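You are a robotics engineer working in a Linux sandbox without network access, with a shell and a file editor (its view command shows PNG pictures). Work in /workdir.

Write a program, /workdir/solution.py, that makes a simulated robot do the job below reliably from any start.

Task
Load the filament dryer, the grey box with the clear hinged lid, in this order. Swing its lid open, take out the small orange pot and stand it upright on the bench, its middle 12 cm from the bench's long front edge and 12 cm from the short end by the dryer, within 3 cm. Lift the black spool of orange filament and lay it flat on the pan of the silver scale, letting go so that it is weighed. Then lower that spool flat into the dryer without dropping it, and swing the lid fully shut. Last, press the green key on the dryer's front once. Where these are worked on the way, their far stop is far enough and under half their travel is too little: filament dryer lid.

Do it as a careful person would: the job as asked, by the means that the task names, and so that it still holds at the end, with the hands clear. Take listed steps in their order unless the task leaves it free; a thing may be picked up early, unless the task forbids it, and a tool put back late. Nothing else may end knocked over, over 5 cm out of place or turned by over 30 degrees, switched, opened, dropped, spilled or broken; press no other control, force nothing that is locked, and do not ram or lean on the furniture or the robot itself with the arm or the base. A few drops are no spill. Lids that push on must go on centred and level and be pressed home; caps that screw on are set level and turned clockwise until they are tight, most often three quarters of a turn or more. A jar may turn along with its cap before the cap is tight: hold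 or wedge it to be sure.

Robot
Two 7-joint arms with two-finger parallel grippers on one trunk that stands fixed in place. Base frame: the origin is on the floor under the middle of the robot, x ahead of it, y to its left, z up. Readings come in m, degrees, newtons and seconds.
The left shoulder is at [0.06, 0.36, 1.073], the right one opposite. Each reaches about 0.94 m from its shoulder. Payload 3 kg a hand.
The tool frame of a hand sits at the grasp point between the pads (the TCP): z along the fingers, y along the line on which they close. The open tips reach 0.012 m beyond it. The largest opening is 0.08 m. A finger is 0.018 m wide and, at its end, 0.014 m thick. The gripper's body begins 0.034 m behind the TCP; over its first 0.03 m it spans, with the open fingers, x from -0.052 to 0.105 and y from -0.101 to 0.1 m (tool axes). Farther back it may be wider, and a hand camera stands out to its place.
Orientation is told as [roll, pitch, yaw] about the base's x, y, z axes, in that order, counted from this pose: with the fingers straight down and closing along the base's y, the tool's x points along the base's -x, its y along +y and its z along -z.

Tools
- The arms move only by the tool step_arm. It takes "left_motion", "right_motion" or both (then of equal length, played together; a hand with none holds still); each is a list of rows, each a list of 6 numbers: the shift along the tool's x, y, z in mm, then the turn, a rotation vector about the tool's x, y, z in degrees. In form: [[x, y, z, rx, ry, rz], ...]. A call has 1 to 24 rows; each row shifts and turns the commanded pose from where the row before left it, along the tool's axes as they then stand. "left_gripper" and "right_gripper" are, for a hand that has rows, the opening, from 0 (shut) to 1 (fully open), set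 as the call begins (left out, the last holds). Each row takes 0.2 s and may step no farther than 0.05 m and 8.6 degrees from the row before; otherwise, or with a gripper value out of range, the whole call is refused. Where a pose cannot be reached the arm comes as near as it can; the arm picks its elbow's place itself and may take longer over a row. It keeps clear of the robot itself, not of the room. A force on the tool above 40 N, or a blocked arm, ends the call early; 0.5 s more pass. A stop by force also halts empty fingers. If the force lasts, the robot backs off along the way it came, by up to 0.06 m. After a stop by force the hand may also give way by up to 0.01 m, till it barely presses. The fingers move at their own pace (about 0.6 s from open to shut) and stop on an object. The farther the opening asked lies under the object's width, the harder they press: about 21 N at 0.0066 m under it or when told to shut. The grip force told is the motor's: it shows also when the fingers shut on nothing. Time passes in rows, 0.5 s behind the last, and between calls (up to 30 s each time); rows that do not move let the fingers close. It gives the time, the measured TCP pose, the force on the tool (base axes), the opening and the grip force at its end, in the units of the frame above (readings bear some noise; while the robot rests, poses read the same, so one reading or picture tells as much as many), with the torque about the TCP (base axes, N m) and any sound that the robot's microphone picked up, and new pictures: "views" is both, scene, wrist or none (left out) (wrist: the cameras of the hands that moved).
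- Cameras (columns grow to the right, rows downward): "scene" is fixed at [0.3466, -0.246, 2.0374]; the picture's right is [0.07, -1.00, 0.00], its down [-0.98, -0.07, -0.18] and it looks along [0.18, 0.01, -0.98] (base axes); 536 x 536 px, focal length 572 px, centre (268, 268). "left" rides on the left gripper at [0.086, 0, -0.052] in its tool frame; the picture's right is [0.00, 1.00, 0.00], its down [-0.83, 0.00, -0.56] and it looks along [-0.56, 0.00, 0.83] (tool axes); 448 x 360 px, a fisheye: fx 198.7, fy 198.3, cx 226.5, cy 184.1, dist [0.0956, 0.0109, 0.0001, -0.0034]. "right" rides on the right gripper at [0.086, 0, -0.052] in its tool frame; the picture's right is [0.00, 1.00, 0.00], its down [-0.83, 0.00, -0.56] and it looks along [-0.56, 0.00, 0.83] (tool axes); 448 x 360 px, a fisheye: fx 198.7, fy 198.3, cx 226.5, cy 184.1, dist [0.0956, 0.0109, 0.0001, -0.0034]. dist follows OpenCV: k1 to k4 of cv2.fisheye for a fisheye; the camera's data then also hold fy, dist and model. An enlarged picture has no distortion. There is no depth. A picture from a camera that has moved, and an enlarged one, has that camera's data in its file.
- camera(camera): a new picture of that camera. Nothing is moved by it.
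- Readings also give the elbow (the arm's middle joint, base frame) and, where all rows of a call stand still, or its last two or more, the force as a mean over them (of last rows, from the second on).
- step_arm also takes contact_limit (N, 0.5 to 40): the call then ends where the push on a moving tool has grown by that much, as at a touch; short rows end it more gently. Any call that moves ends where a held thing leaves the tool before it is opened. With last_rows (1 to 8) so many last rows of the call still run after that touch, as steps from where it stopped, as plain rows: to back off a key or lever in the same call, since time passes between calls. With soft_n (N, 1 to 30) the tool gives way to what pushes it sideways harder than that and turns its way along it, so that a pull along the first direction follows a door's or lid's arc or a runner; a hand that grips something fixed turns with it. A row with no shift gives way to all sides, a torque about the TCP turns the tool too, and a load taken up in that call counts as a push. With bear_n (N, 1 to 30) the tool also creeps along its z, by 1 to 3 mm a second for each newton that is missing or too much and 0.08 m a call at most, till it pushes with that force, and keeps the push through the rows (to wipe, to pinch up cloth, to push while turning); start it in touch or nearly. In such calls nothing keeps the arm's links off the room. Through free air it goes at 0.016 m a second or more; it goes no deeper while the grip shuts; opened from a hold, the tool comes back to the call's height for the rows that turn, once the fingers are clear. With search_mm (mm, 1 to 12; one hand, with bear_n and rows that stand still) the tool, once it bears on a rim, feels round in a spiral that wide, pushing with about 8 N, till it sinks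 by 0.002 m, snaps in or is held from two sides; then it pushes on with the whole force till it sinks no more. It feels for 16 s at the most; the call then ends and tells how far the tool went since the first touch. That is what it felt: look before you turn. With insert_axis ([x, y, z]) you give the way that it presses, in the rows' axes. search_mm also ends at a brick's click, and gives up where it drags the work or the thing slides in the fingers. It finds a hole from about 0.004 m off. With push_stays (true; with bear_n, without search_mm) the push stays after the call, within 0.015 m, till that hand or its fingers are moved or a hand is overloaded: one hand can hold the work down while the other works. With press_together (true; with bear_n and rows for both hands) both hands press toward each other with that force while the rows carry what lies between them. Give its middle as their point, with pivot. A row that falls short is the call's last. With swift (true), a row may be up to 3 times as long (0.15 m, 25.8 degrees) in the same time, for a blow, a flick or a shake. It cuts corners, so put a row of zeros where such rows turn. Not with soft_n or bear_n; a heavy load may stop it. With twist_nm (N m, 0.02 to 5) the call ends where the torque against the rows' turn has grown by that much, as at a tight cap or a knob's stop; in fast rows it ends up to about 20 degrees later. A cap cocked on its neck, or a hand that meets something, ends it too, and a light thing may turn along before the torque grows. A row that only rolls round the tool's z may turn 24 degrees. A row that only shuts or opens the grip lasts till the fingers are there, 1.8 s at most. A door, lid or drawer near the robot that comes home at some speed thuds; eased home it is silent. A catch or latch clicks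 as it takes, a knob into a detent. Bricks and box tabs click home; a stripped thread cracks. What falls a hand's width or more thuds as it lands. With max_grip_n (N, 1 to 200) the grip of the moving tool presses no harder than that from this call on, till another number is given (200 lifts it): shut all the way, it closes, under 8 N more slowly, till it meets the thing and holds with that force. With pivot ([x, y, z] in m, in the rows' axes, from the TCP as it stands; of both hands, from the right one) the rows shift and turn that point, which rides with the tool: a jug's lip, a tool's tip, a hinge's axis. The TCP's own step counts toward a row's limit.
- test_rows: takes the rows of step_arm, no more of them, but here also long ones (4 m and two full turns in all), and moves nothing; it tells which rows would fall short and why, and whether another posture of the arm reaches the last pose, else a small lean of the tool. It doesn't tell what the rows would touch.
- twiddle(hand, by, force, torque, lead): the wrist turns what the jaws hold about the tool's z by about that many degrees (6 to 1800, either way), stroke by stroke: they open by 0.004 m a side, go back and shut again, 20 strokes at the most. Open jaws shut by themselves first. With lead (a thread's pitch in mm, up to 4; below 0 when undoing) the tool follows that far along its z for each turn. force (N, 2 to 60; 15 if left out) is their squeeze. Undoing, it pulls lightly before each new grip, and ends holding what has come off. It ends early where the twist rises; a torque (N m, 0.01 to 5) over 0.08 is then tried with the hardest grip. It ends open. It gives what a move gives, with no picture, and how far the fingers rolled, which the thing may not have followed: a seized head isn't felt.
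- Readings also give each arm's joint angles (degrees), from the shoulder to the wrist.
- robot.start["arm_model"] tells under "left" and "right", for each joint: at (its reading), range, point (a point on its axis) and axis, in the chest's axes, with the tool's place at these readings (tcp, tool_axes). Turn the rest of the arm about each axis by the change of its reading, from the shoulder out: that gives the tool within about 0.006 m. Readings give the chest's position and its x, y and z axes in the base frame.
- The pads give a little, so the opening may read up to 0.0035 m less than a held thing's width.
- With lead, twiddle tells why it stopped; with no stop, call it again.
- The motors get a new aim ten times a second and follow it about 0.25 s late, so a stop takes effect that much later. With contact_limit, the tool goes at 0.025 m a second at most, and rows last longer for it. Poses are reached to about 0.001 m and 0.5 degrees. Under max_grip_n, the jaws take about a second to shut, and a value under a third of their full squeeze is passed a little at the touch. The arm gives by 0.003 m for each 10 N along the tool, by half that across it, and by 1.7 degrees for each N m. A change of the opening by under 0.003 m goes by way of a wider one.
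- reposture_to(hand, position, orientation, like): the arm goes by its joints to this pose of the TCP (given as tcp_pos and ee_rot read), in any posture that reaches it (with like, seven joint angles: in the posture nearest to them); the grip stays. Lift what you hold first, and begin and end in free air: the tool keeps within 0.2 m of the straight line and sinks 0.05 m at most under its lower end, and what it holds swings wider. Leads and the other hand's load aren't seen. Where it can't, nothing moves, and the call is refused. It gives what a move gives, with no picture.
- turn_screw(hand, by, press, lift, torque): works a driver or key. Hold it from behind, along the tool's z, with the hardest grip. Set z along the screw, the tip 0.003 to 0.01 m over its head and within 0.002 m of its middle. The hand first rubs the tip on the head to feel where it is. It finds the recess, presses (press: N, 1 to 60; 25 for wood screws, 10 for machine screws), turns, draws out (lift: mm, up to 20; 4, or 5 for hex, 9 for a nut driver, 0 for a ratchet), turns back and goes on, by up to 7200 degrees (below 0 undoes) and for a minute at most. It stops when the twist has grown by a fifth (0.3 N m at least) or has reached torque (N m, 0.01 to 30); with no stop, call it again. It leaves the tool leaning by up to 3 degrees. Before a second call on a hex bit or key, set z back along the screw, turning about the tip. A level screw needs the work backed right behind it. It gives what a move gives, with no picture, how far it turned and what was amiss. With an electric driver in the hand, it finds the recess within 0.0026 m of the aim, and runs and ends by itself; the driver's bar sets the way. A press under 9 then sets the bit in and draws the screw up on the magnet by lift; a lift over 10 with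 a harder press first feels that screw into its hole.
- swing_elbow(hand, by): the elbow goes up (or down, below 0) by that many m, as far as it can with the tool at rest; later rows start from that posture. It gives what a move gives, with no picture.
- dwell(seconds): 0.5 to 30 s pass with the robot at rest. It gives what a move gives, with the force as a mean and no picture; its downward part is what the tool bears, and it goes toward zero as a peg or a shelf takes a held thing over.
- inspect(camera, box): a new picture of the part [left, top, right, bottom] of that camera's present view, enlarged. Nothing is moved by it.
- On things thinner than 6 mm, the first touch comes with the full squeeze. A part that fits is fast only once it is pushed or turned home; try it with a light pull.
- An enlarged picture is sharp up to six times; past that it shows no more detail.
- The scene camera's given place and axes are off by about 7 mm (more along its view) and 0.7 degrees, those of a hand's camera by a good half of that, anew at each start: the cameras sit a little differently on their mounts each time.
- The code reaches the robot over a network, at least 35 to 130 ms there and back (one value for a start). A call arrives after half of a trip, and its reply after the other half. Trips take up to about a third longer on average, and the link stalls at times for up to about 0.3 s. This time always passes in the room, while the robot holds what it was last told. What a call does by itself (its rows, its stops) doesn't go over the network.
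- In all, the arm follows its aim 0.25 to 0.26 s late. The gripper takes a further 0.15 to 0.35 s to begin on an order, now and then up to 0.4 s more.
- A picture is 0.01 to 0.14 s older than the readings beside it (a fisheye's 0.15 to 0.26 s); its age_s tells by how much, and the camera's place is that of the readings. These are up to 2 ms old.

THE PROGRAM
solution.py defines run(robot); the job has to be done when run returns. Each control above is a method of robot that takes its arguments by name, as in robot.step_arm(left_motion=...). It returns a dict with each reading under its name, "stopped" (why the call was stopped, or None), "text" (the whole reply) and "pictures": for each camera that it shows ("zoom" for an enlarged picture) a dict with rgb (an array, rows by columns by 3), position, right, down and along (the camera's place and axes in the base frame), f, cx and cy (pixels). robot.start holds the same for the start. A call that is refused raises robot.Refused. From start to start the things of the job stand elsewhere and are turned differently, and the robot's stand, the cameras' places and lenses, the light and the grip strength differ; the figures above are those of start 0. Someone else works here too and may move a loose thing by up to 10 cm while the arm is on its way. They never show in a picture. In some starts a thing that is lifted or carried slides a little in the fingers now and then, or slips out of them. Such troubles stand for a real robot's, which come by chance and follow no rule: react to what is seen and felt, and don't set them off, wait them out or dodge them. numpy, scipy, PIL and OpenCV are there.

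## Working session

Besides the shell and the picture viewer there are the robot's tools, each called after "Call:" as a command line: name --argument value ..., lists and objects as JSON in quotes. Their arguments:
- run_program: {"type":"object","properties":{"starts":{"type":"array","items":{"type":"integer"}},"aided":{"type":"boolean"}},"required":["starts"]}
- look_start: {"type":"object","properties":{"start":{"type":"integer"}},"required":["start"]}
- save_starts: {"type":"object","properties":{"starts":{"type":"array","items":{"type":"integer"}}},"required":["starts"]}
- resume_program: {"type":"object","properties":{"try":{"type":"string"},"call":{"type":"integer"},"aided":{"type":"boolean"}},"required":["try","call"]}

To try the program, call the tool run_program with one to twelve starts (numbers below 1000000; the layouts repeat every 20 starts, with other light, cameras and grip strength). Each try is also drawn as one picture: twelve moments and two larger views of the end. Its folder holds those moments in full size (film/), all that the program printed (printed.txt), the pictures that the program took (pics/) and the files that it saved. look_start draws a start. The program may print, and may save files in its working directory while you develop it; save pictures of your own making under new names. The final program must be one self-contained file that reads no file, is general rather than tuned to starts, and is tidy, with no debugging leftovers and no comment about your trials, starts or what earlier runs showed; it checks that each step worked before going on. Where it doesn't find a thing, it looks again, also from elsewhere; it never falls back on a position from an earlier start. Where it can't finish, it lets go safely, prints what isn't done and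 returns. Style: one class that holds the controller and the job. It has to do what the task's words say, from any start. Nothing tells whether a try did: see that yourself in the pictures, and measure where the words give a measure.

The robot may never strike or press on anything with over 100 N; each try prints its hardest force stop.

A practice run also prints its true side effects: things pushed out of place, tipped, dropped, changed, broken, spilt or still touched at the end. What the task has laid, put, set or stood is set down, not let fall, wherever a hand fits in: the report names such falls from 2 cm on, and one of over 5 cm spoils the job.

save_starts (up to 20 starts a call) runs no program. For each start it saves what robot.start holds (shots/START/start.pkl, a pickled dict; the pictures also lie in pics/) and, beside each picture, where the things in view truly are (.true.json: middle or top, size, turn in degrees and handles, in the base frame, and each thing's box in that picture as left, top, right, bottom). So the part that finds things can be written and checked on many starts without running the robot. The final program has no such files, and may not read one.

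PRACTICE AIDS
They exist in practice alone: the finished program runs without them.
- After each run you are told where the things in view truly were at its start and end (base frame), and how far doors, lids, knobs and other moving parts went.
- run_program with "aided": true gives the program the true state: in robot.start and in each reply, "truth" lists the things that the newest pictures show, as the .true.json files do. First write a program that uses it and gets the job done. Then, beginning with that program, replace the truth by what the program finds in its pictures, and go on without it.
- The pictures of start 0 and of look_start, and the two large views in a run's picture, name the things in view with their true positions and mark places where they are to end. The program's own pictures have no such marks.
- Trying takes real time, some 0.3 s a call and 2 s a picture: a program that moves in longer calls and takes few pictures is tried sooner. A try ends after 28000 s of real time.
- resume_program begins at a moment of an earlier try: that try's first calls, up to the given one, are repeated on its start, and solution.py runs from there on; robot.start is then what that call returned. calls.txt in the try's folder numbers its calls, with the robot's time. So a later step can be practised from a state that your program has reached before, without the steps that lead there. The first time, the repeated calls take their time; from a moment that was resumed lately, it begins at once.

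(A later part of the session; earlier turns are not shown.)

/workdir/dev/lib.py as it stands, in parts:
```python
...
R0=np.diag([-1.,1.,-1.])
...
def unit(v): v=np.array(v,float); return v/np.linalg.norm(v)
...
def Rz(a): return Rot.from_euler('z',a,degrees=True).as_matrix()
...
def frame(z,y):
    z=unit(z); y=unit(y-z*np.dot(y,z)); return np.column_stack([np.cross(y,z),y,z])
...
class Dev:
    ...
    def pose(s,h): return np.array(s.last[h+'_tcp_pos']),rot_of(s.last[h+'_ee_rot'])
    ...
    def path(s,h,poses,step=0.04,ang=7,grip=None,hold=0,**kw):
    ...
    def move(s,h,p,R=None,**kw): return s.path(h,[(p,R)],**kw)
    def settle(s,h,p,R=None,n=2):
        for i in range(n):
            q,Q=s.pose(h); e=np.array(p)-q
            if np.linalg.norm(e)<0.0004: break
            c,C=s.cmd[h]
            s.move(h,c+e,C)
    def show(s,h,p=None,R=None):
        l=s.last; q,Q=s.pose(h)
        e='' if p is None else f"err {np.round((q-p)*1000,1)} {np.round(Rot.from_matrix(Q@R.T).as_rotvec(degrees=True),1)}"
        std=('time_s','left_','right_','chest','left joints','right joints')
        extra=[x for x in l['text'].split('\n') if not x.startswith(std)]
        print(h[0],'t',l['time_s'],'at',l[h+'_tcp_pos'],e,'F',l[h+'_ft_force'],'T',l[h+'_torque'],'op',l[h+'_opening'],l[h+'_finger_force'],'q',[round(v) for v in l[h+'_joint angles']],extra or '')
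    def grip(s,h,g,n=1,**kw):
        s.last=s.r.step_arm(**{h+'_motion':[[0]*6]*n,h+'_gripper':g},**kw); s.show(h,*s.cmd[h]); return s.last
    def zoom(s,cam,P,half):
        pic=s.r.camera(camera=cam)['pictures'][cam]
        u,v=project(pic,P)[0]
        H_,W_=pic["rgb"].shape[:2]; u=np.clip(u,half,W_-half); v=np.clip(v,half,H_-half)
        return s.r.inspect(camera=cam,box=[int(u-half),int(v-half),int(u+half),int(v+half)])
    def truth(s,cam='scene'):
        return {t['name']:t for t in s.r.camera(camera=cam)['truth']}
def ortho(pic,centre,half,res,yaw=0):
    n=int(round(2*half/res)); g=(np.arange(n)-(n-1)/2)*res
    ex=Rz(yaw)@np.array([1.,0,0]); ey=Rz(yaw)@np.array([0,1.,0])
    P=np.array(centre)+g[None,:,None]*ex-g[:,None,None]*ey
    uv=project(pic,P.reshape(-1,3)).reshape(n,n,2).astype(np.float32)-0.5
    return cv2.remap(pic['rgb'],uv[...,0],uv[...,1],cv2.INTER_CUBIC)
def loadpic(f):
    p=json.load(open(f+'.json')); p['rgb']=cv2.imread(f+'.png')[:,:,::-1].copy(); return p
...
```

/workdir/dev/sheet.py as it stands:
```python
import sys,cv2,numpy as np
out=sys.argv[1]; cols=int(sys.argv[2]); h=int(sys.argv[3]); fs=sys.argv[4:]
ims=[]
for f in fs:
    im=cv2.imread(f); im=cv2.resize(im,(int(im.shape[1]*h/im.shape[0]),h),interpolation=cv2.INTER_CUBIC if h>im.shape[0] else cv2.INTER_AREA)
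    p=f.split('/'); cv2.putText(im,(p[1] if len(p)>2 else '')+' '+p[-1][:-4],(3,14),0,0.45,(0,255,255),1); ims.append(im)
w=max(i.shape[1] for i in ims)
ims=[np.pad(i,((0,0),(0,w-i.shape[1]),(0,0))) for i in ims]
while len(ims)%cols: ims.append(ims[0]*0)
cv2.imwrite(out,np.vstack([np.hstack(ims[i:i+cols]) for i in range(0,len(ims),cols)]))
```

Call:
run_program --starts '[13]' --aided true

```text
start 13: the program ran to its end; ended at 28 s after 20 calls; force stops 0; side effects: none; picture: runs/005_start13/film.png
truly, at the start (base frame, m): filament dryer lid middle [0.901, -0.434, 0.879], turned to -0.0 degrees (shut 0.0, open 100.0); printed desiccant pot middle [0.877, -0.41, 0.824], turned -135.0 degrees; bench front strip top [1.004, 0.552, 0.76], turned -135.0 degrees; part-used orange filament spool middle [0.604, 0.195, 0.792], turned 139.0 degrees; kitchen scale pan top [0.819, -0.041, 0.778], turned -135.0 degrees; filament dryer well top [0.905, -0.438, 0.794], turned -135.0 degrees; filament dryer key middle [0.752, -0.387, 0.823], slid to -0.0 (shut 0.0, open 0.003)
truly, at the end (base frame, m): filament dryer lid middle [0.901, -0.434, 0.879], turned to -0.0 degrees (shut 0.0, open 100.0); printed desiccant pot middle [0.877, -0.41, 0.824], turned -135.0 degrees; bench front strip top [1.004, 0.552, 0.76], turned -135.0 degrees; part-used orange filament spool middle [0.604, 0.197, 0.792], turned 139.0 degrees; kitchen scale pan top [0.819, -0.041, 0.778], turned -135.0 degrees; filament dryer well top [0.905, -0.438, 0.794], turned -135.0 degrees; filament dryer key middle [0.752, -0.387, 0.823], slid to -0.0 (shut 0.0, open 0.003); kitchen scale tare button middle [0.706, -0.006, 0.779], slid to -0.0 (shut 0.0, open 0.002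); printed test axle middle [0.856, 0.163, 0.782], turned -135.0 degrees; printed knob middle [0.658, -0.064, 0.772], turned -33.0 degrees; kitchen scale middle [0.806, -0.028, 0.769], turned -135.0 degrees; sponge middle [0.947, 0.241, 0.776]; slipped failed print middle [0.97, 0.108, 0.774], turned -135.0 degrees; cleaning cloth middle [0.587, -0.212, 0.763], its own corners [[0.58, -0.104, 0.761], [0.575, -0.109, 0.763], [0.579, -0.111, 0.764], [0.583, -0.111, 0.766]], 27% lying open; scrap tray middle [1.011, 0.092, 0.777], turned -45.0 degrees; torn failed print middle [1.024, 0.105, 0.773], turned -123.0 degrees
truly, parts that move: filament dryer lid turns from 0 (shut) to 100 (open) degrees: -0 at the start, -0 to -0 on the way, -0 at the end; filament dryer key slides from 0 (shut) to 3 (open) mm: -0 at the start, -0 to -0 on the way, -0 at the end; kitchen scale tare button slides from 0 (shut) to 2 (open) mm: -0 at the start, -0 to -0 on the way, -0 at the end
0.1955, 0.854] err [ 1.7 -1.1  1.6] [0.  0.2 0.1] F [0.3, -0.1, 0.0] T [-0.01, -0.05, -0.02] op 0.0658 0.0 q [21, 22, -4, 124, 3, 34, 4] 
l t 4.9 at [0.6037, 0.1953, 0.8542] err [ 1.4 -0.8  0.8] [0.  0.2 0.1] F [0.0, 0.4, 0.6] T [-0.01, 0.0, -0.01] op 0.0658 0.0 q [21, 23, -4, 123, 3, 34, 4] 
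l t 6.9 at [0.6035, 0.1969, 0.8373] err [ 1.2  0.8 28.9] [0.  0.2 0.1] F [0.5, -0.5, 0.3] T [0.0, 0.02, 0.01] op 0.0658 0.1 q [21, 25, -4, 123, 3, 32, 4] ["stopped in row 6 (left hand): the force on the tool changed by as much as was asked; the commanded pose now lies on the row's line, as far along as the tool got"]
l t 8.7 at [0.6026, 0.1968, 0.8373] err [-0.9 -0.1  0. ] [0. 0. 0.] F [0.0, -0.5, -0.3] T [-0.01, -0.03, 0.01] op 0.0001 22.9 q [21, 24, -4, 124, 3, 32, 4] 
l t 11.0 at [0.6003, 0.1977, 0.8866] err [-3.2  0.8 -0.7] [0. 0. 0.] F [0.1, -0.7, -0.2] T [0.01, -0.02, -0.01] op 0.0001 22.5 q [21, 18, -4, 124, 2, 38, 4] 
{'name': 'part-used orange filament spool', 'centre': [0.604, 0.195, 0.792], 'size': [0.2, 0.2, 0.065], 'yaw': 139.0, 'tilt': 0, 'foot_top_z': [0.76, 0.825]}
l t 13.3 at [0.6022, 0.1957, 0.9347] err [-1.3 -1.2 -2.6] [-0.1 -0.1 -0. ] F [-0.9, 0.1, -0.8] T [0.05, -0.02, 0.02] op 0.0001 22.6 q [27, 9, -11, 136, -14, 16, 19] 
{'name': 'part-used orange filament spool', 'centre': [0.604, 0.195, 0.792], 'size': [0.2, 0.2, 0.065], 'yaw': 139.0, 'tilt': 0, 'foot_top_z': [0.76, 0.825]}
l t 18.9 at [0.6022, 0.1957, 0.9347]  F [0.0, -0.3, -0.3] T [-0.02, 0.02, 0.02] op 0.0001 22.5 q [27, 9, -11, 136, -14, 16, 19] 
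{'name': 'part-used orange filament spool', 'centre': [0.604, 0.195, 0.792], 'size': [0.2, 0.2, 0.065], 'yaw': 139.0, 'tilt': 0, 'foot_top_z': [0.76, 0.825]}
l t 20.7 at [0.6022, 0.1958, 0.9358] err [-1.3 -1.1 -1.5] [ 0.  -0.3 -0.1] F [0.4, -1.2, -0.7] T [-0.03, -0.04, 0.0] op 0.0001 22.4 q [22, 13, -6, 123, 2, 44, 4] 
l t 23.9 at [0.6014, 0.1971, 0.8354] err [-2.1  0.2 -1.9] [ 0.  -0.3 -0.1] F [-0.8, -0.1, 0.1] T [0.01, -0.02, 0.0] op 0.0001 22.8 q [21, 24, -4, 124, 3, 31, 3] 
l t 25.3 at [0.6011, 0.1969, 0.8374] err [-2.4  0.   0.1] [-0.  -0.2 -0.2] F [0.3, 0.8, 4.1] T [-0.04, 0.01, 0.01] op 0.0659 0.0 q [21, 24, -4, 124, 3, 32, 3] 
l t 27.6 at [0.6026, 0.196, 0.8863] err [-0.9 -0.9 -1. ] [-0.  -0.2 -0.2] F [-0.2, 0.0, 0.3] T [0.01, -0.02, 0.02] op 0.0659 0.1 q [22, 18, -5, 124, 2, 38, 4] 
{'name': 'part-used orange filament spool', 'centre': [0.604, 0.197, 0.792], 'size': [0.2, 0.2, 0.065], 'yaw': 139.0, 'tilt': 0, 'foot_top_z': [0.76, 0.825]}
```

```bash
cd /workdir; cat > dev/e5.py <<'E'
def run(robot):
    d=Dev(robot)
    T={t['name']:t for t in robot.start['truth']}
    sp=T['part-used orange filament spool']; c=np.array(sp['centre']); c[2]=0.825
    a=(sp['yaw']-90+30)%60-30
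    R=Rz(a)@R0; y=R[:,1]
    sh=d.show; d.show=lambda *a:None
    for r in (0.033,0.031,0.035,0.029,0.037,0.032):
        p=c+y*(r-0.02)+[0,0,0.018]
        d.move('left',p,R,grip=0.5); d.settle('left',p,n=3)
        q,_=d.cmd['left']
        d.move('left',q+[0,0,-0.035],contact_limit=4,step=0.003)
        m,_=d.pose('left'); print(r,'inner face r',round((m-c)@y+0.02,4),'x',round((m-c)@R[:,0],4),'tip depth',round(0.825-(m[2]-0.012),4),d.last['left_ft_force'],bool(d.last['stopped']))
        q,_=d.cmd['left']; q=q.copy(); q[2]=0.845; d.move('left',q)
    print(d.truth()['part-used orange filament spool'])
E
cat dev/lib.py dev/e5.py > solution.py
```

```text
(no output)
```

Call:
run_program --starts '[13]' --aided true

```text
start 13: the program ran to its end; ended at 34 s after 36 calls; force stops 0; side effects: none; picture: runs/006_start13/film.png
truly, at the start (base frame, m): filament dryer lid middle [0.901, -0.434, 0.879], turned to -0.0 degrees (shut 0.0, open 100.0); printed desiccant pot middle [0.877, -0.41, 0.824], turned -135.0 degrees; bench front strip top [1.004, 0.552, 0.76], turned -135.0 degrees; part-used orange filament spool middle [0.604, 0.195, 0.792], turned 139.0 degrees; kitchen scale pan top [0.819, -0.041, 0.778], turned -135.0 degrees; filament dryer well top [0.905, -0.438, 0.794], turned -135.0 degrees; filament dryer key middle [0.752, -0.387, 0.823], slid to -0.0 (shut 0.0, open 0.003)
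truly, at the end (base frame, m): filament dryer lid middle [0.901, -0.434, 0.879], turned to -0.0 degrees (shut 0.0, open 100.0); printed desiccant pot middle [0.877, -0.41, 0.824], turned -135.0 degrees; bench front strip top [1.004, 0.552, 0.76], turned -135.0 degrees; part-used orange filament spool middle [0.604, 0.195, 0.792], turned 139.0 degrees; kitchen scale pan top [0.819, -0.041, 0.778], turned -135.0 degrees; filament dryer well top [0.905, -0.438, 0.794], turned -135.0 degrees; filament dryer key middle [0.752, -0.387, 0.823], slid to -0.0 (shut 0.0, open 0.003); kitchen scale tare button middle [0.706, -0.006, 0.779], slid to -0.0 (shut 0.0, open 0.002); printed test axle middle [0.856, 0.163, 0.782], turned -135.0 degrees; printed knob middle [0.658, -0.064, 0.772], turned -33.0 degrees; kitchen scale middle [0.806, -0.028, 0.769], turned -135.0 degrees; sponge middle [0.947, 0.241, 0.776]; slipped failed print middle [0.97, 0.108, 0.774], turned -135.0 degrees; cleaning cloth middle [0.587, -0.212, 0.763], its own corners [[0.58, -0.104, 0.761], [0.575, -0.109, 0.763], [0.579, -0.111, 0.764], [0.583, -0.111, 0.766]], 27% lying open; scrap tray middle [1.011, 0.092, 0.777], turned -45.0 degrees; torn failed print middle [1.024, 0.105, 0.773], turned -123.0 degrees
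truly, parts that move: filament dryer lid turns from 0 (shut) to 100 (open) degrees: -0 at the start, -0 to -0 on the way, -0 at the end; filament dryer key slides from 0 (shut) to 3 (open) mm: -0 at the start, -0 to -0 on the way, -0 at the end; kitchen scale tare button slides from 0 (shut) to 2 (open) mm: -0 at the start, -0 to -0 on the way, -0 at the end
0.033 inner face r 0.0346 x 0.0015 tip depth 0.0 [-0.6, -0.1, -0.1] True
0.031 inner face r 0.0307 x 0.0002 tip depth 0.009 [-0.4, -0.4, -0.2] True
0.035 inner face r 0.0353 x -0.0011 tip depth -0.0005 [0.6, 0.9, 1.1] True
0.029 inner face r 0.0294 x -0.0003 tip depth -0.0002 [0.1, -0.2, 0.1] True
0.037 inner face r 0.0367 x 0.0001 tip depth -0.0004 [-0.1, 0.4, 1.0] True
0.032 inner face r 0.0315 x -0.0002 tip depth -0.0001 [0.1, -0.4, 0.2] True
{'name': 'part-used orange filament spool', 'centre': [0.604, 0.195, 0.792], 'size': [0.2, 0.2, 0.065], 'yaw': 139.0, 'tilt': 0, 'foot_top_z': [0.76, 0.825]}
```

```bash
cd /workdir; cat > dev/e6.py <<'E'
def run(robot):
    d=Dev(robot)
    W=np.array([0.9053,-0.4383,0]); U=unit([1,1,0]); V=unit([-1,1,0])
    D=lambda u,v,z: W+u*U+v*V+z*Z
    def look(cam,target,up=Z):
        al=unit(target-cam); r=unit(np.cross(up,al)); dn=np.cross(al,r)
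        C=np.column_stack([r,dn,al]); Ct=np.array([[0,1,0],[-0.8276,0,-0.5613],[-0.5613,0,0.8276]]).T
        R=C@Ct.T; return cam-R@np.array([0.086,0,-0.052]),R
    d.move('left',[0.4,0.45,1.15],R0)
    p,R=look(D(-0.30,0.15,0.87),D(0,0.11,0.87))
    d.move('right',p+[0,0,0.15],R); d.move('right',p,R)
    d.zoom('right',D(-0.12,0.05,0.86),100)
    d.zoom('right',D(-0.12,0.12,0.87),37)
    d.zoom('right',D(-0.12,-0.12,0.87),37)
    print([t for t in d.truth('right').values() if 'dryer' in t['name']])
    p,R=look(D(-0.125,0.33,0.87),D(-0.125,0.11,0.87))
    d.move('right',p,R)
    d.zoom('right',D(0,0.12,0.87),100)
    d.zoom('right',D(-0.12,0.12,0.87),37)
E
cat dev/lib.py dev/e6.py > solution.py
```

```text
(no output)
```

Call:
run_program --starts '[13]' --aided true

```text
start 13: the program ran to its end; ended at 11 s after 15 calls; force stops 0; side effects: none; picture: runs/007_start13/film.png
truly, at the start (base frame, m): filament dryer lid middle [0.901, -0.434, 0.879], turned to -0.0 degrees (shut 0.0, open 100.0); printed desiccant pot middle [0.877, -0.41, 0.824], turned -135.0 degrees; bench front strip top [1.004, 0.552, 0.76], turned -135.0 degrees; part-used orange filament spool middle [0.604, 0.195, 0.792], turned 139.0 degrees; kitchen scale pan top [0.819, -0.041, 0.778], turned -135.0 degrees; filament dryer well top [0.905, -0.438, 0.794], turned -135.0 degrees; filament dryer key middle [0.752, -0.387, 0.823], slid to -0.0 (shut 0.0, open 0.003)
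truly, at the end (base frame, m): filament dryer lid middle [0.901, -0.434, 0.879], turned to -0.0 degrees (shut 0.0, open 100.0); printed desiccant pot middle [0.877, -0.41, 0.824], turned -135.0 degrees; bench front strip top [1.004, 0.552, 0.76], turned -135.0 degrees; part-used orange filament spool middle [0.604, 0.195, 0.792], turned 139.0 degrees; kitchen scale pan top [0.819, -0.041, 0.778], turned -135.0 degrees; filament dryer well top [0.905, -0.438, 0.794], turned -135.0 degrees; filament dryer key middle [0.752, -0.387, 0.823], slid to -0.0 (shut 0.0, open 0.003); marker pen cap middle [0.703, -0.329, 0.769], turned 51.0 degrees; marker pen middle [0.737, -0.287, 0.769], turned 51.0 degrees; cleaning cloth middle [0.587, -0.212, 0.763], its own corners [[0.58, -0.104, 0.761], [0.575, -0.109, 0.763], [0.579, -0.111, 0.764], [0.583, -0.111, 0.766]], 27% lying open; filament dryer middle [0.891, -0.424, 0.812], turned -135.0 degrees; printed bracket middle [0.845, -0.223, 0.78], turned -84.0 degrees; printed knob middle [0.658, -0.064, 0.772], turned -33.0 degrees; printed bracket middle [0.909, -0.173, 0.78], turned -101.0 degrees; kitchen scale tare button middle [0.706, -0.006, 0.779], slid to -0.0 (shut 0.0, open 0.002); kitchen scale middle [0.806, -0.028, 0.769], turned -135.0 degrees
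truly, parts that move: filament dryer lid turns from 0 (shut) to 100 (open) degrees: -0 at the start, -0 to -0 on the way, -0 at the end; filament dryer key slides from 0 (shut) to 3 (open) mm: -0 at the start, -0 to -0 on the way, -0 at the end; kitchen scale tare button slides from 0 (shut) to 2 (open) mm: -0 at the start, -0 to -0 on the way, -0 at the end
l t 3.2 at [0.4005, 0.4506, 1.1523] err [0.5 0.6 2.3] [-0.2  0.  -0.1] F [0.4, -0.4, 0.8] T [0.04, -0.04, 0.02] op 0.08 0.1 q [20, -43, -27, 141, -18, 79, 3] 
r t 5.7 at [0.6596, -0.4889, 1.0621] err [-0.   0.   0.1] [-0.3 -0.1  0.3] F [-0.4, 0.2, -0.1] T [-0.02, 0.01, -0.03] op 0.08 0.1 q [12, 5, -33, 124, 79, 48, -114] 
r t 7.1 at [0.6592, -0.4919, 0.9123] err [-0.4 -3.   0.3] [-0.1 -0.3  0.2] F [-1.3, -0.5, 0.5] T [0.0, 0.07, 0.01] op 0.08 0.1 q [7, 23, -29, 123, 98, 53, -134] 
[{'name': 'filament dryer lid', 'centre': [0.901, -0.434, 0.879], 'handles': [[0.838, -0.371, 0.91]], 'moves': 'turns', 'axis': [0.71, 0.71, 0.0], 'pivot': [0.996, -0.529, 0.866], 'now': -0.0, 'shut_open': [0.0, 100.0]}, {'name': 'filament dryer well', 'top': [0.905, -0.438, 0.794], 'size': [0.224, 0.224], 'yaw': -135.0}, {'name': 'filament dryer key', 'centre': [0.752, -0.387, 0.823], 'handles': [[0.752, -0.387, 0.826]], 'moves': 'slides', 'axis': [0.0, 0.0, -1.0], 'now': -0.0, 'shut_open': [0.0, 0.003]}, {'name': 'filament dryer', 'centre': [0.891, -0.424, 0.812], 'size': [0.25, 0.29, 0.104], 'yaw': -135.0, 'tilt': 0, 'foot_top_z': [0.76, 0.864]}, {'name': 'filament dryer cord', 'centre': [1.077, -0.48, 0.791], 'corners': [[1.149, -0.443, 0.815], [1.146, -0.441, 0.786], [0.952, -0.57, 0.78], [0.952, -0.57, 0.78]], 'top_z': 0.9}]
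r t 10.8 at [0.6468, -0.3595, 0.9122] err [-1.3 -1.6  0.2] [ 0.1 -0.  -0. ] F [0.5, -0.2, -0.1] T [-0.02, -0.01, -0.02] op 0.08 0.0 q [67, 59, -60, 105, 163, -20, -88]
```

```bash
cd /workdir; python3 - <<'E'
import sys; sys.path.insert(0,'dev')
from lib import *
p=loadpic(f'runs/002_start13/pics/011_zoom'); im=ortho(p,[0.9053,-0.4383,0.868],0.17,0.0005,-135)
cv2.imwrite('dev/o.png',im[:,:,::-1])
E
python3 dev/sheet.py dev/s.png 3 560 runs/007_start13/pics/*zoom*.png dev/o.png
```

```text
(no output)
```

View /workdir/dev/s.png

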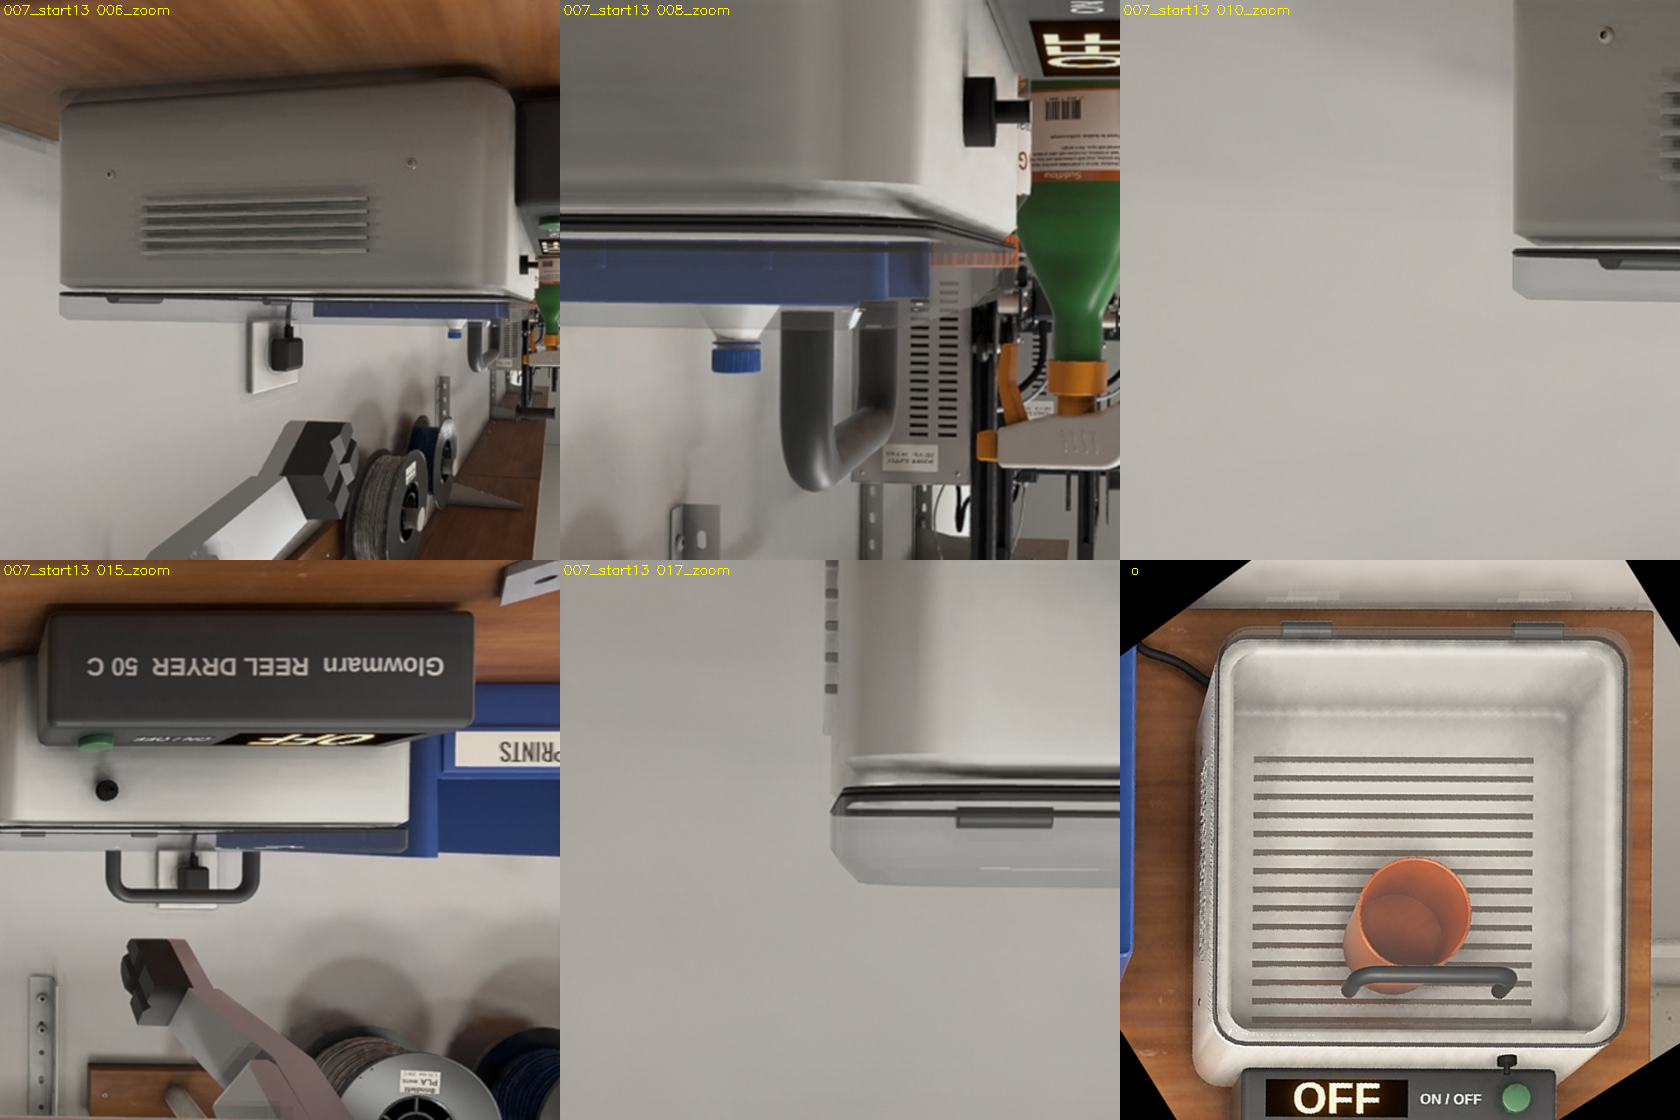

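```bash
cd /workdir; cat > dev/geo.py <<'E'
import sys; sys.path.insert(0,'/workdir/dev')
from lib import *
U=unit([1,1,0]); V=unit([-1,1,0])
SH={'right':np.array([0.06,-0.36,1.073]),'left':np.array([0.06,0.36,1.073])}
def slack(p,z,h='right'):
    d=p-0.207*z-SH[h]; a=d@z; r=np.linalg.norm(d-a*z)
    return 0.7194-np.hypot(a,r-0.088)
def box(x,y,z,st=0.006):
    g=[np.linspace(a,b,max(2,int((b-a)/st)+2)) for a,b in (x,y,z)]
    P=np.stack(np.meshgrid(*g,indexing='ij'),-1)
    m=np.zeros(P.shape[:3],bool); m[[0,-1]]=1; m[:,[0,-1]]=1; m[:,:,[0,-1]]=1
    return P[m]
def fingers(w):
    a=np.vstack([box((-.009,.009),(w/2,w/2+.014),(-.006,.012),0.003),box((-.01,.01),(w/2+.006,w/2+.02),(-.016,-.006),0.004),box((-.0105,.0105),(w/2+.01,w/2+.027),(-.034,-.016),0.004)])
    return np.vstack([a,a*[1,-1,1]])
BODY=np.vstack([box((-.022,.022),(-.1,.1),(-.045,-.034)),box((-.032,.032),(-.102,.102),(-.1,-.045)),box((.075,.118),(-.016,.016),(-.085,-.042)),box((-.052,-.03),(-.02,.02),(-.08,-.045)),box((-.045,.045),(-.045,.045),(-.2,-.1),0.015)])
def sdbox(P,lo,hi):
    lo=np.array(lo);hi=np.array(hi); q=np.abs(P-(lo+hi)/2)-(hi-lo)/2
    return np.linalg.norm(np.maximum(q,0),axis=-1)+np.minimum(q.max(-1),0)
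class Dryer:
    def __init__(s,W): s.W=np.array([W[0],W[1],0]); s.P=s.W-0.128*V+0.866*Z
    def D(s,u,v,z): return s.W+u*U+v*V+z*Z
    def axes(s,a):
        a=np.radians(a); return V*np.cos(a)+Z*np.sin(a),-V*np.sin(a)+Z*np.cos(a)
    def L(s,a,u,t,n): S,N=s.axes(a); return s.P+u*U+t*S+n*N
    def lid_d(s,P,a):
        S,N=s.axes(a); Q=(P-s.P)@np.column_stack([U,S,N]); return sdbox(Q,(-.125,0,0),(.125,.253,.014))
    def body_d(s,P):
        Q=(P-s.W)@np.column_stack([U,V,Z]); return np.minimum(sdbox(Q,(-.125,-.125,.76),(.125,.125,.865)),sdbox(Q,(-.095,.125,.76),(.095,.165,.826)))
E
cat > dev/p1.py <<'E'
from geo import *
for W in ([0.9053,-0.4383],[0.9053,-0.509]):
  d=Dryer(W)
  for a in (0,20,30,40,45,50,55,60,65):
    S,N=d.axes(a); best=(-9,)
    p=d.L(a,-0.02,0.223,0.044)
    pts=np.vstack([BODY,fingers(0.011)])
    for b in range(0,100,5):
      for g in range(0,80,5):
        z0=-S*np.cos(np.radians(b))-N*np.sin(np.radians(b)); z=z0*np.cos(np.radians(g))+U*np.sin(np.radians(g))
        sl=slack(p,z)
        if sl<best[0]: continue
        for sg in (1,-1):
          R=frame(z,sg*np.cross(U,z)); P=p+pts@R.T
          c=min(d.lid_d(P,a).min(),d.body_d(P).min())
          if c>0.002: best=(round(sl,4),b,g,sg,round(c,4))
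    print(a,best)
E
cd dev; python3 p1.py
```

```text
0 (np.float64(0.1627), 45, 35, -1, np.float64(0.0056))
20 (np.float64(0.151), 20, 25, -1, np.float64(0.0029))
30 (np.float64(0.1257), 20, 25, -1, np.float64(0.0029))
40 (np.float64(0.0867), 20, 25, -1, np.float64(0.0029))
45 (np.float64(0.0631), 20, 25, -1, np.float64(0.0029))
50 (np.float64(0.0372), 20, 25, -1, np.float64(0.0029))
55 (np.float64(0.0095), 20, 25, -1, np.float64(0.0029))
60 (np.float64(-0.0107), 80, 75, 1, np.float64(0.0029))
65 (np.float64(-0.0305), 80, 75, 1, np.float64(0.0029))
0 (np.float64(0.1573), 25, 15, -1, np.float64(0.0048))
20 (np.float64(0.1446), 20, 25, -1, np.float64(0.0029))
30 (np.float64(0.1175), 20, 25, -1, np.float64(0.0029))
40 (np.float64(0.0758), 20, 25, -1, np.float64(0.0029))
45 (np.float64(0.0506), 20, 25, -1, np.float64(0.0029))
50 (np.float64(0.0232), 20, 25, -1, np.float64(0.0029))
55 (np.float64(-0.006), 20, 25, -1, np.float64(0.0029))
60 (np.float64(-0.0366), 20, 25, -1, np.float64(0.0029))
65 (np.float64(-0.0588), 80, 75, 1, np.float64(0.0029))
```

```bash
cd /workdir; cat > dev/e7.py <<'E'
def run(robot):
    d=Dev(robot); dr=Dryer([0.9053,-0.4383])
    def ori(a,b,g):
        S,N=dr.axes(a); z0=-S*np.cos(np.radians(b))-N*np.sin(np.radians(b)); z=z0*np.cos(np.radians(g))+U*np.sin(np.radians(g))
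        return frame(z,np.cross(U,z))
    hp=lambda a: dr.L(a,-0.02,0.223,0.044)
    def lid():
        t=d.truth().get('filament dryer lid'); print('LID',t and t['now'])
    R=ori(0,30,15)
    d.move('right',hp(0)-0.06*R[:,2]+[0,0,0.03],R,grip=0.3)
    d.move('right',hp(0)-0.04*R[:,2],R); d.settle('right',hp(0)-0.04*R[:,2])
    d.move('right',hp(0),R,contact_limit=5)
    d.grip('right',0,max_grip_n=10)
    a0=0
    for a1 in (20,40,48,54):
        d.path('right',[(hp(a),ori(a,30,15)) for a in range(a0+2,a1+1,2)],hold=4); a0=a1
        lid()
    d.grip('right',0.3)
    d.last=robot.dwell(seconds=3); d.show('right')
    lid()
    d.grip('right',0.5)
    d.last=robot.dwell(seconds=3); d.show('right')
    lid()
    p,R=d.cmd['right']
    d.move('right',p-0.05*R[:,2],step=0.005)
    d.last=robot.dwell(seconds=3); d.show('right')
    lid()
E
cat > dev/mk.sh <<'E'
#!/bin/bash
cd /workdir; (cat dev/lib.py; grep -v "^import sys\|^from lib" dev/geo.py; cat dev/$1.py) > solution.py
E
chmod +x dev/mk.sh; dev/mk.sh e7
```

```text
(no output)
```

Call:
run_program --starts '[13]' --aided true

```text
start 13: the program ran to its end; ended at 37 s after 23 calls; force stops 0; side effects: none; picture: runs/008_start13/film.png
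truly, at the start (base frame, m): filament dryer lid middle [0.901, -0.434, 0.879], turned to -0.0 degrees (shut 0.0, open 100.0); printed desiccant pot middle [0.877, -0.41, 0.824], turned -135.0 degrees; bench front strip top [1.004, 0.552, 0.76], turned -135.0 degrees; part-used orange filament spool middle [0.604, 0.195, 0.792], turned 139.0 degrees; kitchen scale pan top [0.819, -0.041, 0.778], turned -135.0 degrees; filament dryer well top [0.905, -0.438, 0.794], turned -135.0 degrees; filament dryer key middle [0.752, -0.387, 0.823], slid to -0.0 (shut 0.0, open 0.003)
truly, at the end (base frame, m): filament dryer lid middle [0.901, -0.434, 0.879], turned to -0.0 degrees (shut 0.0, open 100.0); printed desiccant pot middle [0.877, -0.41, 0.824], turned -135.0 degrees; bench front strip top [1.004, 0.552, 0.76], turned -135.0 degrees; part-used orange filament spool middle [0.604, 0.195, 0.792], turned 139.0 degrees; kitchen scale pan top [0.819, -0.041, 0.778], turned -135.0 degrees; filament dryer well top [0.905, -0.438, 0.794], turned -135.0 degrees; filament dryer key middle [0.752, -0.387, 0.823], slid to -0.0 (shut 0.0, open 0.003); filament dryer plug middle [1.151, -0.458, 0.93], turned -135.0 degrees; filament dryer middle [0.891, -0.424, 0.812], turned -135.0 degrees; filament dryer cord middle [1.077, -0.48, 0.791]; marker pen cap middle [0.703, -0.329, 0.769], turned 51.0 degrees; marker pen middle [0.737, -0.287, 0.769], turned 51.0 degrees; parts bin middle [1.11, -0.29, 0.822], turned -135.0 degrees; safety goggles middle [1.004, -0.396, 1.512], turned -135.0 degrees; printed bracket middle [0.845, -0.223, 0.78], turned -84.0 degrees; printed spacer middle [1.163, -0.357, 0.776], turned -135.0 degrees
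truly, parts that move: filament dryer lid turns from 0 (shut) to 100 (open) degrees: -0 at the start, -0 to 49.4 on the way, -0 at the end; filament dryer key slides from 0 (shut) to 3 (open) mm: -0 at the start, -0 to -0 on the way, -0 at the end
1  0. ] F [0.3, -0.1, 0.0] T [-0.02, -0.01, -0.01] op 0.0243 0.0 q [-1, 32, 2, 103, -116, 28, 52] 
r t 5.0 at [0.7926, -0.369, 0.9291] err [0.2 0.6 0.3] [ 0.1 -0.1  0. ] F [0.1, -0.1, -0.6] T [0.0, -0.01, 0.01] op 0.0243 0.0 q [-1, 32, 2, 103, -117, 28, 52] 
r t 5.8 at [0.7938, -0.3692, 0.9292] err [1.  0.3 0.1] [ 0.1 -0.1  0. ] F [-0.7, -0.2, 0.3] T [0.03, 0.01, 0.02] op 0.0243 0.1 q [-1, 32, 2, 103, -117, 28, 52] 
r t 8.0 at [0.8221, -0.3828, 0.9093] err [-1.9  2.5 -0.7] [ 0.1 -0.1  0. ] F [-0.2, -0.3, 1.6] T [0.02, 0.01, -0.01] op 0.0239 0.1 q [-2, 39, 2, 95, -116, 27, 51] 
r t 10.0 at [0.823, -0.3835, 0.9098] err [-1.   1.8 -0.2] [ 0.2 -0.3 -0.2] F [3.0, -0.9, 1.5] T [0.03, -0.05, -0.01] op 0.01 17.2 q [-2, 39, 2, 95, -116, 27, 51] 
r t 13.3 at [0.8429, -0.4029, 0.9823] err [-1.2  2.5 -1.3] [ 0.4 -0.1 -0.1] F [-2.9, 4.6, 0.6] T [0.06, -0.04, -0.18] op 0.01 16.4 q [-18, 36, 16, 93, -63, 21, -4] 
LID 19.5
r t 16.8 at [0.8808, -0.4414, 1.0447] err [-0.1  0.8  1.7] [ 0.3 -0.1 -0.2] F [-0.4, 4.7, 2.2] T [0.06, 0.03, -0.19] op 0.01 16.7 q [-28, 46, 34, 68, -32, 48, -39] 
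LID 40.4
r t 19.0 at [0.8996, -0.4602, 1.0625] err [0.3 0.4 1.3] [ 0.2 -0.1 -0.4] F [-0.9, 3.5, 2.6] T [0.05, 0.03, -0.14] op 0.01 16.8 q [-22, 59, 35, 40, -27, 68, -47] 
LID 48.4
r t 20.1 at [0.9017, -0.4628, 1.0644] err [-12.5  12.6  -7.9] [-3.6 -3.9 -0.4] F [-2.2, 4.6, 4.6] T [0.09, 0.0, -0.1] op 0.01 17.2 q [-18, 63, 34, 30, -26, 73, -48] ['right hand out of reach, approached as far as the arm can: row 1 (row 1: the arm is stretched; short by 0.005 m and 1.0 degrees)']
LID 49.4
r t 21.8 at [0.9017, -0.4627, 1.0642] err [-12.5  12.7  -8.1] [-3.6 -3.8 -0.6] F [-1.0, -0.9, 0.0] T [0.01, 0.01, -0.01] op 0.0241 0.2 q [-18, 63, 34, 31, -26, 72, -48] 
r t 25.4 at [0.9017, -0.4626, 1.0643]  F [-0.8, 0.3, -0.5] T [-0.02, 0.01, -0.03] op 0.0241 0.7 q [-18, 63, 34, 31, -26, 72, -48] 
LID 47.4
r t 26.6 at [0.9017, -0.4626, 1.0641] err [-12.5  12.8  -8.2] [-3.6 -3.8 -0.6] F [0.1, 1.0, -0.9] T [0.0, 0.01, 0.02] op 0.04 0.3 q [-18, 63, 34, 31, -26, 72, -48] 
r t 30.1 at [0.9017, -0.4626, 1.0642]  F [-1.1, 1.0, 0.2] T [0.03, 0.03, -0.03] op 0.04 0.5 q [-18, 63, 34, 31, -26, 72, -48] 
LID 45.2
r t 33.0 at [0.8861, -0.4685, 1.1098] err [-15.3  12.5 -10.5] [-3.5 -3.8 -0.1] F [0.7, 0.4, -0.3] T [0.02, 0.0, -0.02] op 0.0401 0.1 q [-22, 56, 35, 37, -25, 74, -48] ['heard: thud']
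r t 36.5 at [0.886, -0.4686, 1.1097]  F [0.2, 0.5, 0.5] T [0.0, 0.01, 0.0] op 0.0401 0.0 q [-22, 56, 35, 37, -25, 74, -48] 
LID -0.0
```

```bash
cd /workdir; cut -c1-300 runs/008_start13/printed.txt | head -12
```

```text
r t 3.1 at [0.7789, -0.3601, 0.9707] err [1.4 0.7 1.7] [ 0.1 -0.1  0. ] F [0.2, -0.2, -0.6] T [-0.05, -0.01, -0.02] op 0.0243 0.0 q [0, 26, 2, 107, -112, 28, 48] 
r t 4.2 at [0.7936, -0.3683, 0.9298] err [0.6 0.6 0.5] [ 0.1 -0.1  0. ] F [0.3, -0.1, 0.0] T [-0.02, -0.01, -0.01] op 0.0243 0.0 q [-1, 32, 2, 103, -116, 28, 52] 
r t 5.0 at [0.7926, -0.369, 0.9291] err [0.2 0.6 0.3] [ 0.1 -0.1  0. ] F [0.1, -0.1, -0.6] T [0.0, -0.01, 0.01] op 0.0243 0.0 q [-1, 32, 2, 103, -117, 28, 52] 
r t 5.8 at [0.7938, -0.3692, 0.9292] err [1.  0.3 0.1] [ 0.1 -0.1  0. ] F [-0.7, -0.2, 0.3] T [0.03, 0.01, 0.02] op 0.0243 0.1 q [-1, 32, 2, 103, -117, 28, 52] 
r t 8.0 at [0.8221, -0.3828, 0.9093] err [-1.9  2.5 -0.7] [ 0.1 -0.1  0. ] F [-0.2, -0.3, 1.6] T [0.02, 0.01, -0.01] op 0.0239 0.1 q [-2, 39, 2, 95, -116, 27, 51] 
r t 10.0 at [0.823, -0.3835, 0.9098] err [-1.   1.8 -0.2] [ 0.2 -0.3 -0.2] F [3.0, -0.9, 1.5] T [0.03, -0.05, -0.01] op 0.01 17.2 q [-2, 39, 2, 95, -116, 27, 51] 
r t 13.3 at [0.8429, -0.4029, 0.9823] err [-1.2  2.5 -1.3] [ 0.4 -0.1 -0.1] F [-2.9, 4.6, 0.6] T [0.06, -0.04, -0.18] op 0.01 16.4 q [-18, 36, 16, 93, -63, 21, -4] 
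LID 19.5
r t 16.8 at [0.8808, -0.4414, 1.0447] err [-0.1  0.8  1.7] [ 0.3 -0.1 -0.2] F [-0.4, 4.7, 2.2] T [0.06, 0.03, -0.19] op 0.01 16.7 q [-28, 46, 34, 68, -32, 48, -39] 
LID 40.4
r t 19.0 at [0.8996, -0.4602, 1.0625] err [0.3 0.4 1.3] [ 0.2 -0.1 -0.4] F [-0.9, 3.5, 2.6] T [0.05, 0.03, -0.14] op 0.01 16.8 q [-22, 59, 35, 40, -27, 68, -47] 
LID 48.4
```

```bash
cd /workdir; cat > dev/p2.py <<'E'
from geo import *
for W in ([0.9053,-0.4383],[0.9053,-0.509]):
  d=Dryer(W)
  for a in (40,50,60,70,80,90,95,100):
    S,N=d.axes(a)
    for s in (0.12,0.18,0.225):
      out=[]
      for phi in (0,10,20,30,40,50):
        best=(-9,)
        for g in range(0,130,5):
          z=(-S*np.cos(np.radians(g))+U*np.sin(np.radians(g)))*np.cos(np.radians(phi))+N*np.sin(np.radians(phi))
          if g<55 and s<0.2: continue
          R=frame(z,N); w=0.04
          A=d.L(a,-0.125+0.025,s,0); p=A-0.012*z+w/2*R[:,1]
          best=max(best,(round(float(slack(p,z)),3),g))
        out.append(best)
      print(a,s,out)
E
cd dev; python3 p2.py; python3 - <<'E'
import sys; sys.path.insert(0,'/workdir/dev')
from geo import *
# wall from two views of the socket
import json
print((np.array([1.151,-0.458,0])-[0.9053,-0.4383,0])@np.column_stack([U,V]))
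print((np.array([1.004,-0.396,0])-[0.9053,-0.4383,0])@np.column_stack([U,V]))
print((np.array([1.11,-0.29,0])-[0.9053,-0.4383,0])@np.column_stack([U,V]))
print((np.array([0.819,-0.041,0])-[0.9053,-0.4383,0])@np.column_stack([U,V]))
print((np.array([1.004,0.552,0])-[0.9053,-0.4383,0])@np.column_stack([U,V]))
print((np.array([0.410,-0.028,0])-[0.9053,-0.4383,0])@np.column_stack([U,V]))
E
```

```text
40 0.12 [(0.113, 55), (0.121, 55), (0.124, 60), (0.127, 60), (0.131, 55), (0.132, 55)]
40 0.18 [(0.156, 55), (0.164, 55), (0.167, 60), (0.17, 65), (0.173, 60), (0.176, 55)]
40 0.225 [(0.189, 45), (0.194, 55), (0.197, 65), (0.2, 65), (0.204, 65), (0.208, 50)]
50 0.12 [(0.093, 55), (0.105, 55), (0.111, 60), (0.114, 65), (0.117, 65), (0.121, 60)]
50 0.18 [(0.128, 55), (0.142, 55), (0.148, 60), (0.151, 65), (0.154, 70), (0.157, 70)]
50 0.225 [(0.154, 50), (0.168, 50), (0.173, 65), (0.176, 70), (0.179, 75), (0.183, 70)]
60 0.12 [(0.066, 55), (0.084, 55), (0.095, 55), (0.098, 70), (0.101, 75), (0.104, 75)]
60 0.18 [(0.092, 55), (0.112, 55), (0.124, 55), (0.128, 70), (0.131, 75), (0.133, 80)]
60 0.225 [(0.11, 50), (0.131, 55), (0.144, 50), (0.148, 70), (0.15, 80), (0.153, 85)]
70 0.12 [(0.034, 55), (0.058, 55), (0.074, 55), (0.081, 65), (0.084, 75), (0.086, 90)]
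70 0.18 [(0.05, 60), (0.076, 60), (0.093, 65), (0.102, 70), (0.105, 85), (0.108, 90)]
70 0.225 [(0.06, 65), (0.087, 65), (0.105, 70), (0.116, 65), (0.119, 85), (0.121, 95)]
80 0.12 [(-0.0, 65), (0.027, 70), (0.048, 70), (0.061, 70), (0.065, 90), (0.068, 95)]
80 0.18 [(0.008, 75), (0.037, 75), (0.059, 75), (0.073, 75), (0.078, 90), (0.08, 105)]
80 0.225 [(0.013, 80), (0.042, 80), (0.065, 75), (0.079, 85), (0.085, 95), (0.087, 110)]
90 0.12 [(-0.03, 80), (-0.0, 80), (0.023, 85), (0.039, 85), (0.047, 80), (0.049, 110)]
90 0.18 [(-0.028, 90), (0.002, 90), (0.026, 90), (0.043, 90), (0.05, 105), (0.052, 125)]
90 0.225 [(-0.028, 95), (0.002, 100), (0.026, 100), (0.043, 95), (0.05, 110), (0.053, 125)]
95 0.12 [(-0.042, 90), (-0.012, 90), (0.012, 95), (0.029, 95), (0.037, 100), (0.039, 125)]
95 0.18 [(-0.043, 100), (-0.012, 95), (0.012, 100), (0.028, 105), (0.036, 115), (0.039, 125)]
95 0.225 [(-0.045, 105), (-0.015, 105), (0.009, 110), (0.026, 105), (0.033, 120), (0.036, 70)]
100 0.12 [(-0.052, 100), (-0.021, 100), (0.003, 100), (0.02, 100), (0.028, 110), (0.03, 125)]
100 0.18 [(-0.055, 105), (-0.025, 110), (-0.001, 110), (0.015, 110), (0.023, 115), (0.025, 80)]
100 0.225 [(-0.059, 110), (-0.029, 110), (-0.006, 115), (0.01, 110), (0.016, 125), (0.019, 80)]
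40 0.12 [(0.09, 55), (0.1, 55), (0.106, 55), (0.109, 55), (0.112, 55), (0.113, 55)]
40 0.18 [(0.135, 55), (0.145, 55), (0.15, 55), (0.153, 60), (0.157, 55), (0.159, 55)]
40 0.225 [(0.172, 40), (0.179, 50), (0.182, 60), (0.185, 60), (0.189, 60), (0.193, 50)]
50 0.12 [(0.067, 55), (0.083, 55), (0.091, 55), (0.095, 60), (0.098, 60), (0.101, 60)]
50 0.18 [(0.104, 55), (0.121, 55), (0.13, 55), (0.133, 60), (0.136, 65), (0.139, 65)]
50 0.225 [(0.134, 40), (0.15, 45), (0.157, 55), (0.16, 65), (0.163, 65), (0.166, 70)]
60 0.12 [(0.038, 55), (0.059, 55), (0.073, 55), (0.078, 60), (0.081, 70), (0.084, 70)]
60 0.18 [(0.065, 55), (0.088, 55), (0.103, 55), (0.109, 60), (0.112, 70), (0.114, 80)]
60 0.225 [(0.084, 50), (0.108, 50), (0.123, 55), (0.13, 60), (0.132, 75), (0.135, 80)]
70 0.12 [(0.004, 55), (0.03, 55), (0.049, 55), (0.06, 55), (0.063, 75), (0.065, 85)]
70 0.18 [(0.021, 55), (0.049, 55), (0.069, 55), (0.081, 60), (0.085, 75), (0.087, 90)]
70 0.225 [(0.031, 60), (0.059, 60), (0.081, 60), (0.094, 65), (0.099, 80), (0.101, 95)]
80 0.12 [(-0.033, 65), (-0.003, 65), (0.021, 65), (0.037, 65), (0.044, 75), (0.046, 95)]
80 0.18 [(-0.025, 70), (0.006, 70), (0.031, 70), (0.048, 75), (0.057, 70), (0.059, 100)]
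80 0.225 [(-0.021, 80), (0.011, 75), (0.036, 80), (0.054, 80), (0.064, 75), (0.066, 105)]
90 0.12 [(-0.065, 80), (-0.033, 80), (-0.007, 85), (0.012, 85), (0.023, 90), (0.026, 110)]
90 0.18 [(-0.063, 85), (-0.031, 90), (-0.004, 90), (0.015, 95), (0.027, 90), (0.03, 115)]
90 0.225 [(-0.063, 95), (-0.031, 95), (-0.004, 95), (0.016, 95), (0.027, 100), (0.03, 125)]
95 0.12 [(-0.078, 95), (-0.045, 90), (-0.018, 90), (0.002, 90), (0.013, 100), (0.017, 115)]
95 0.18 [(-0.078, 100), (-0.046, 100), (-0.019, 100), (0.001, 100), (0.012, 110), (0.016, 125)]
95 0.225 [(-0.08, 105), (-0.048, 110), (-0.021, 105), (-0.002, 110), (0.009, 115), (0.013, 80)]
100 0.12 [(-0.087, 105), (-0.055, 105), (-0.028, 105), (-0.008, 105), (0.004, 105), (0.007, 125)]
100 0.18 [(-0.09, 110), (-0.058, 110), (-0.032, 115), (-0.012, 110), (-0.001, 110), (0.002, 85)]
100 0.225 [(-0.094, 120), (-0.062, 115), (-0.036, 115), (-0.018, 120), (-0.008, 125), (-0.005, 95)]
[ 0.1598 -0.1877]
[ 0.0997 -0.0399]
[ 0.2496 -0.0399]
[0.2199 0.342 ]
[0.77   0.6305]
[-0.0601  0.6404]
```

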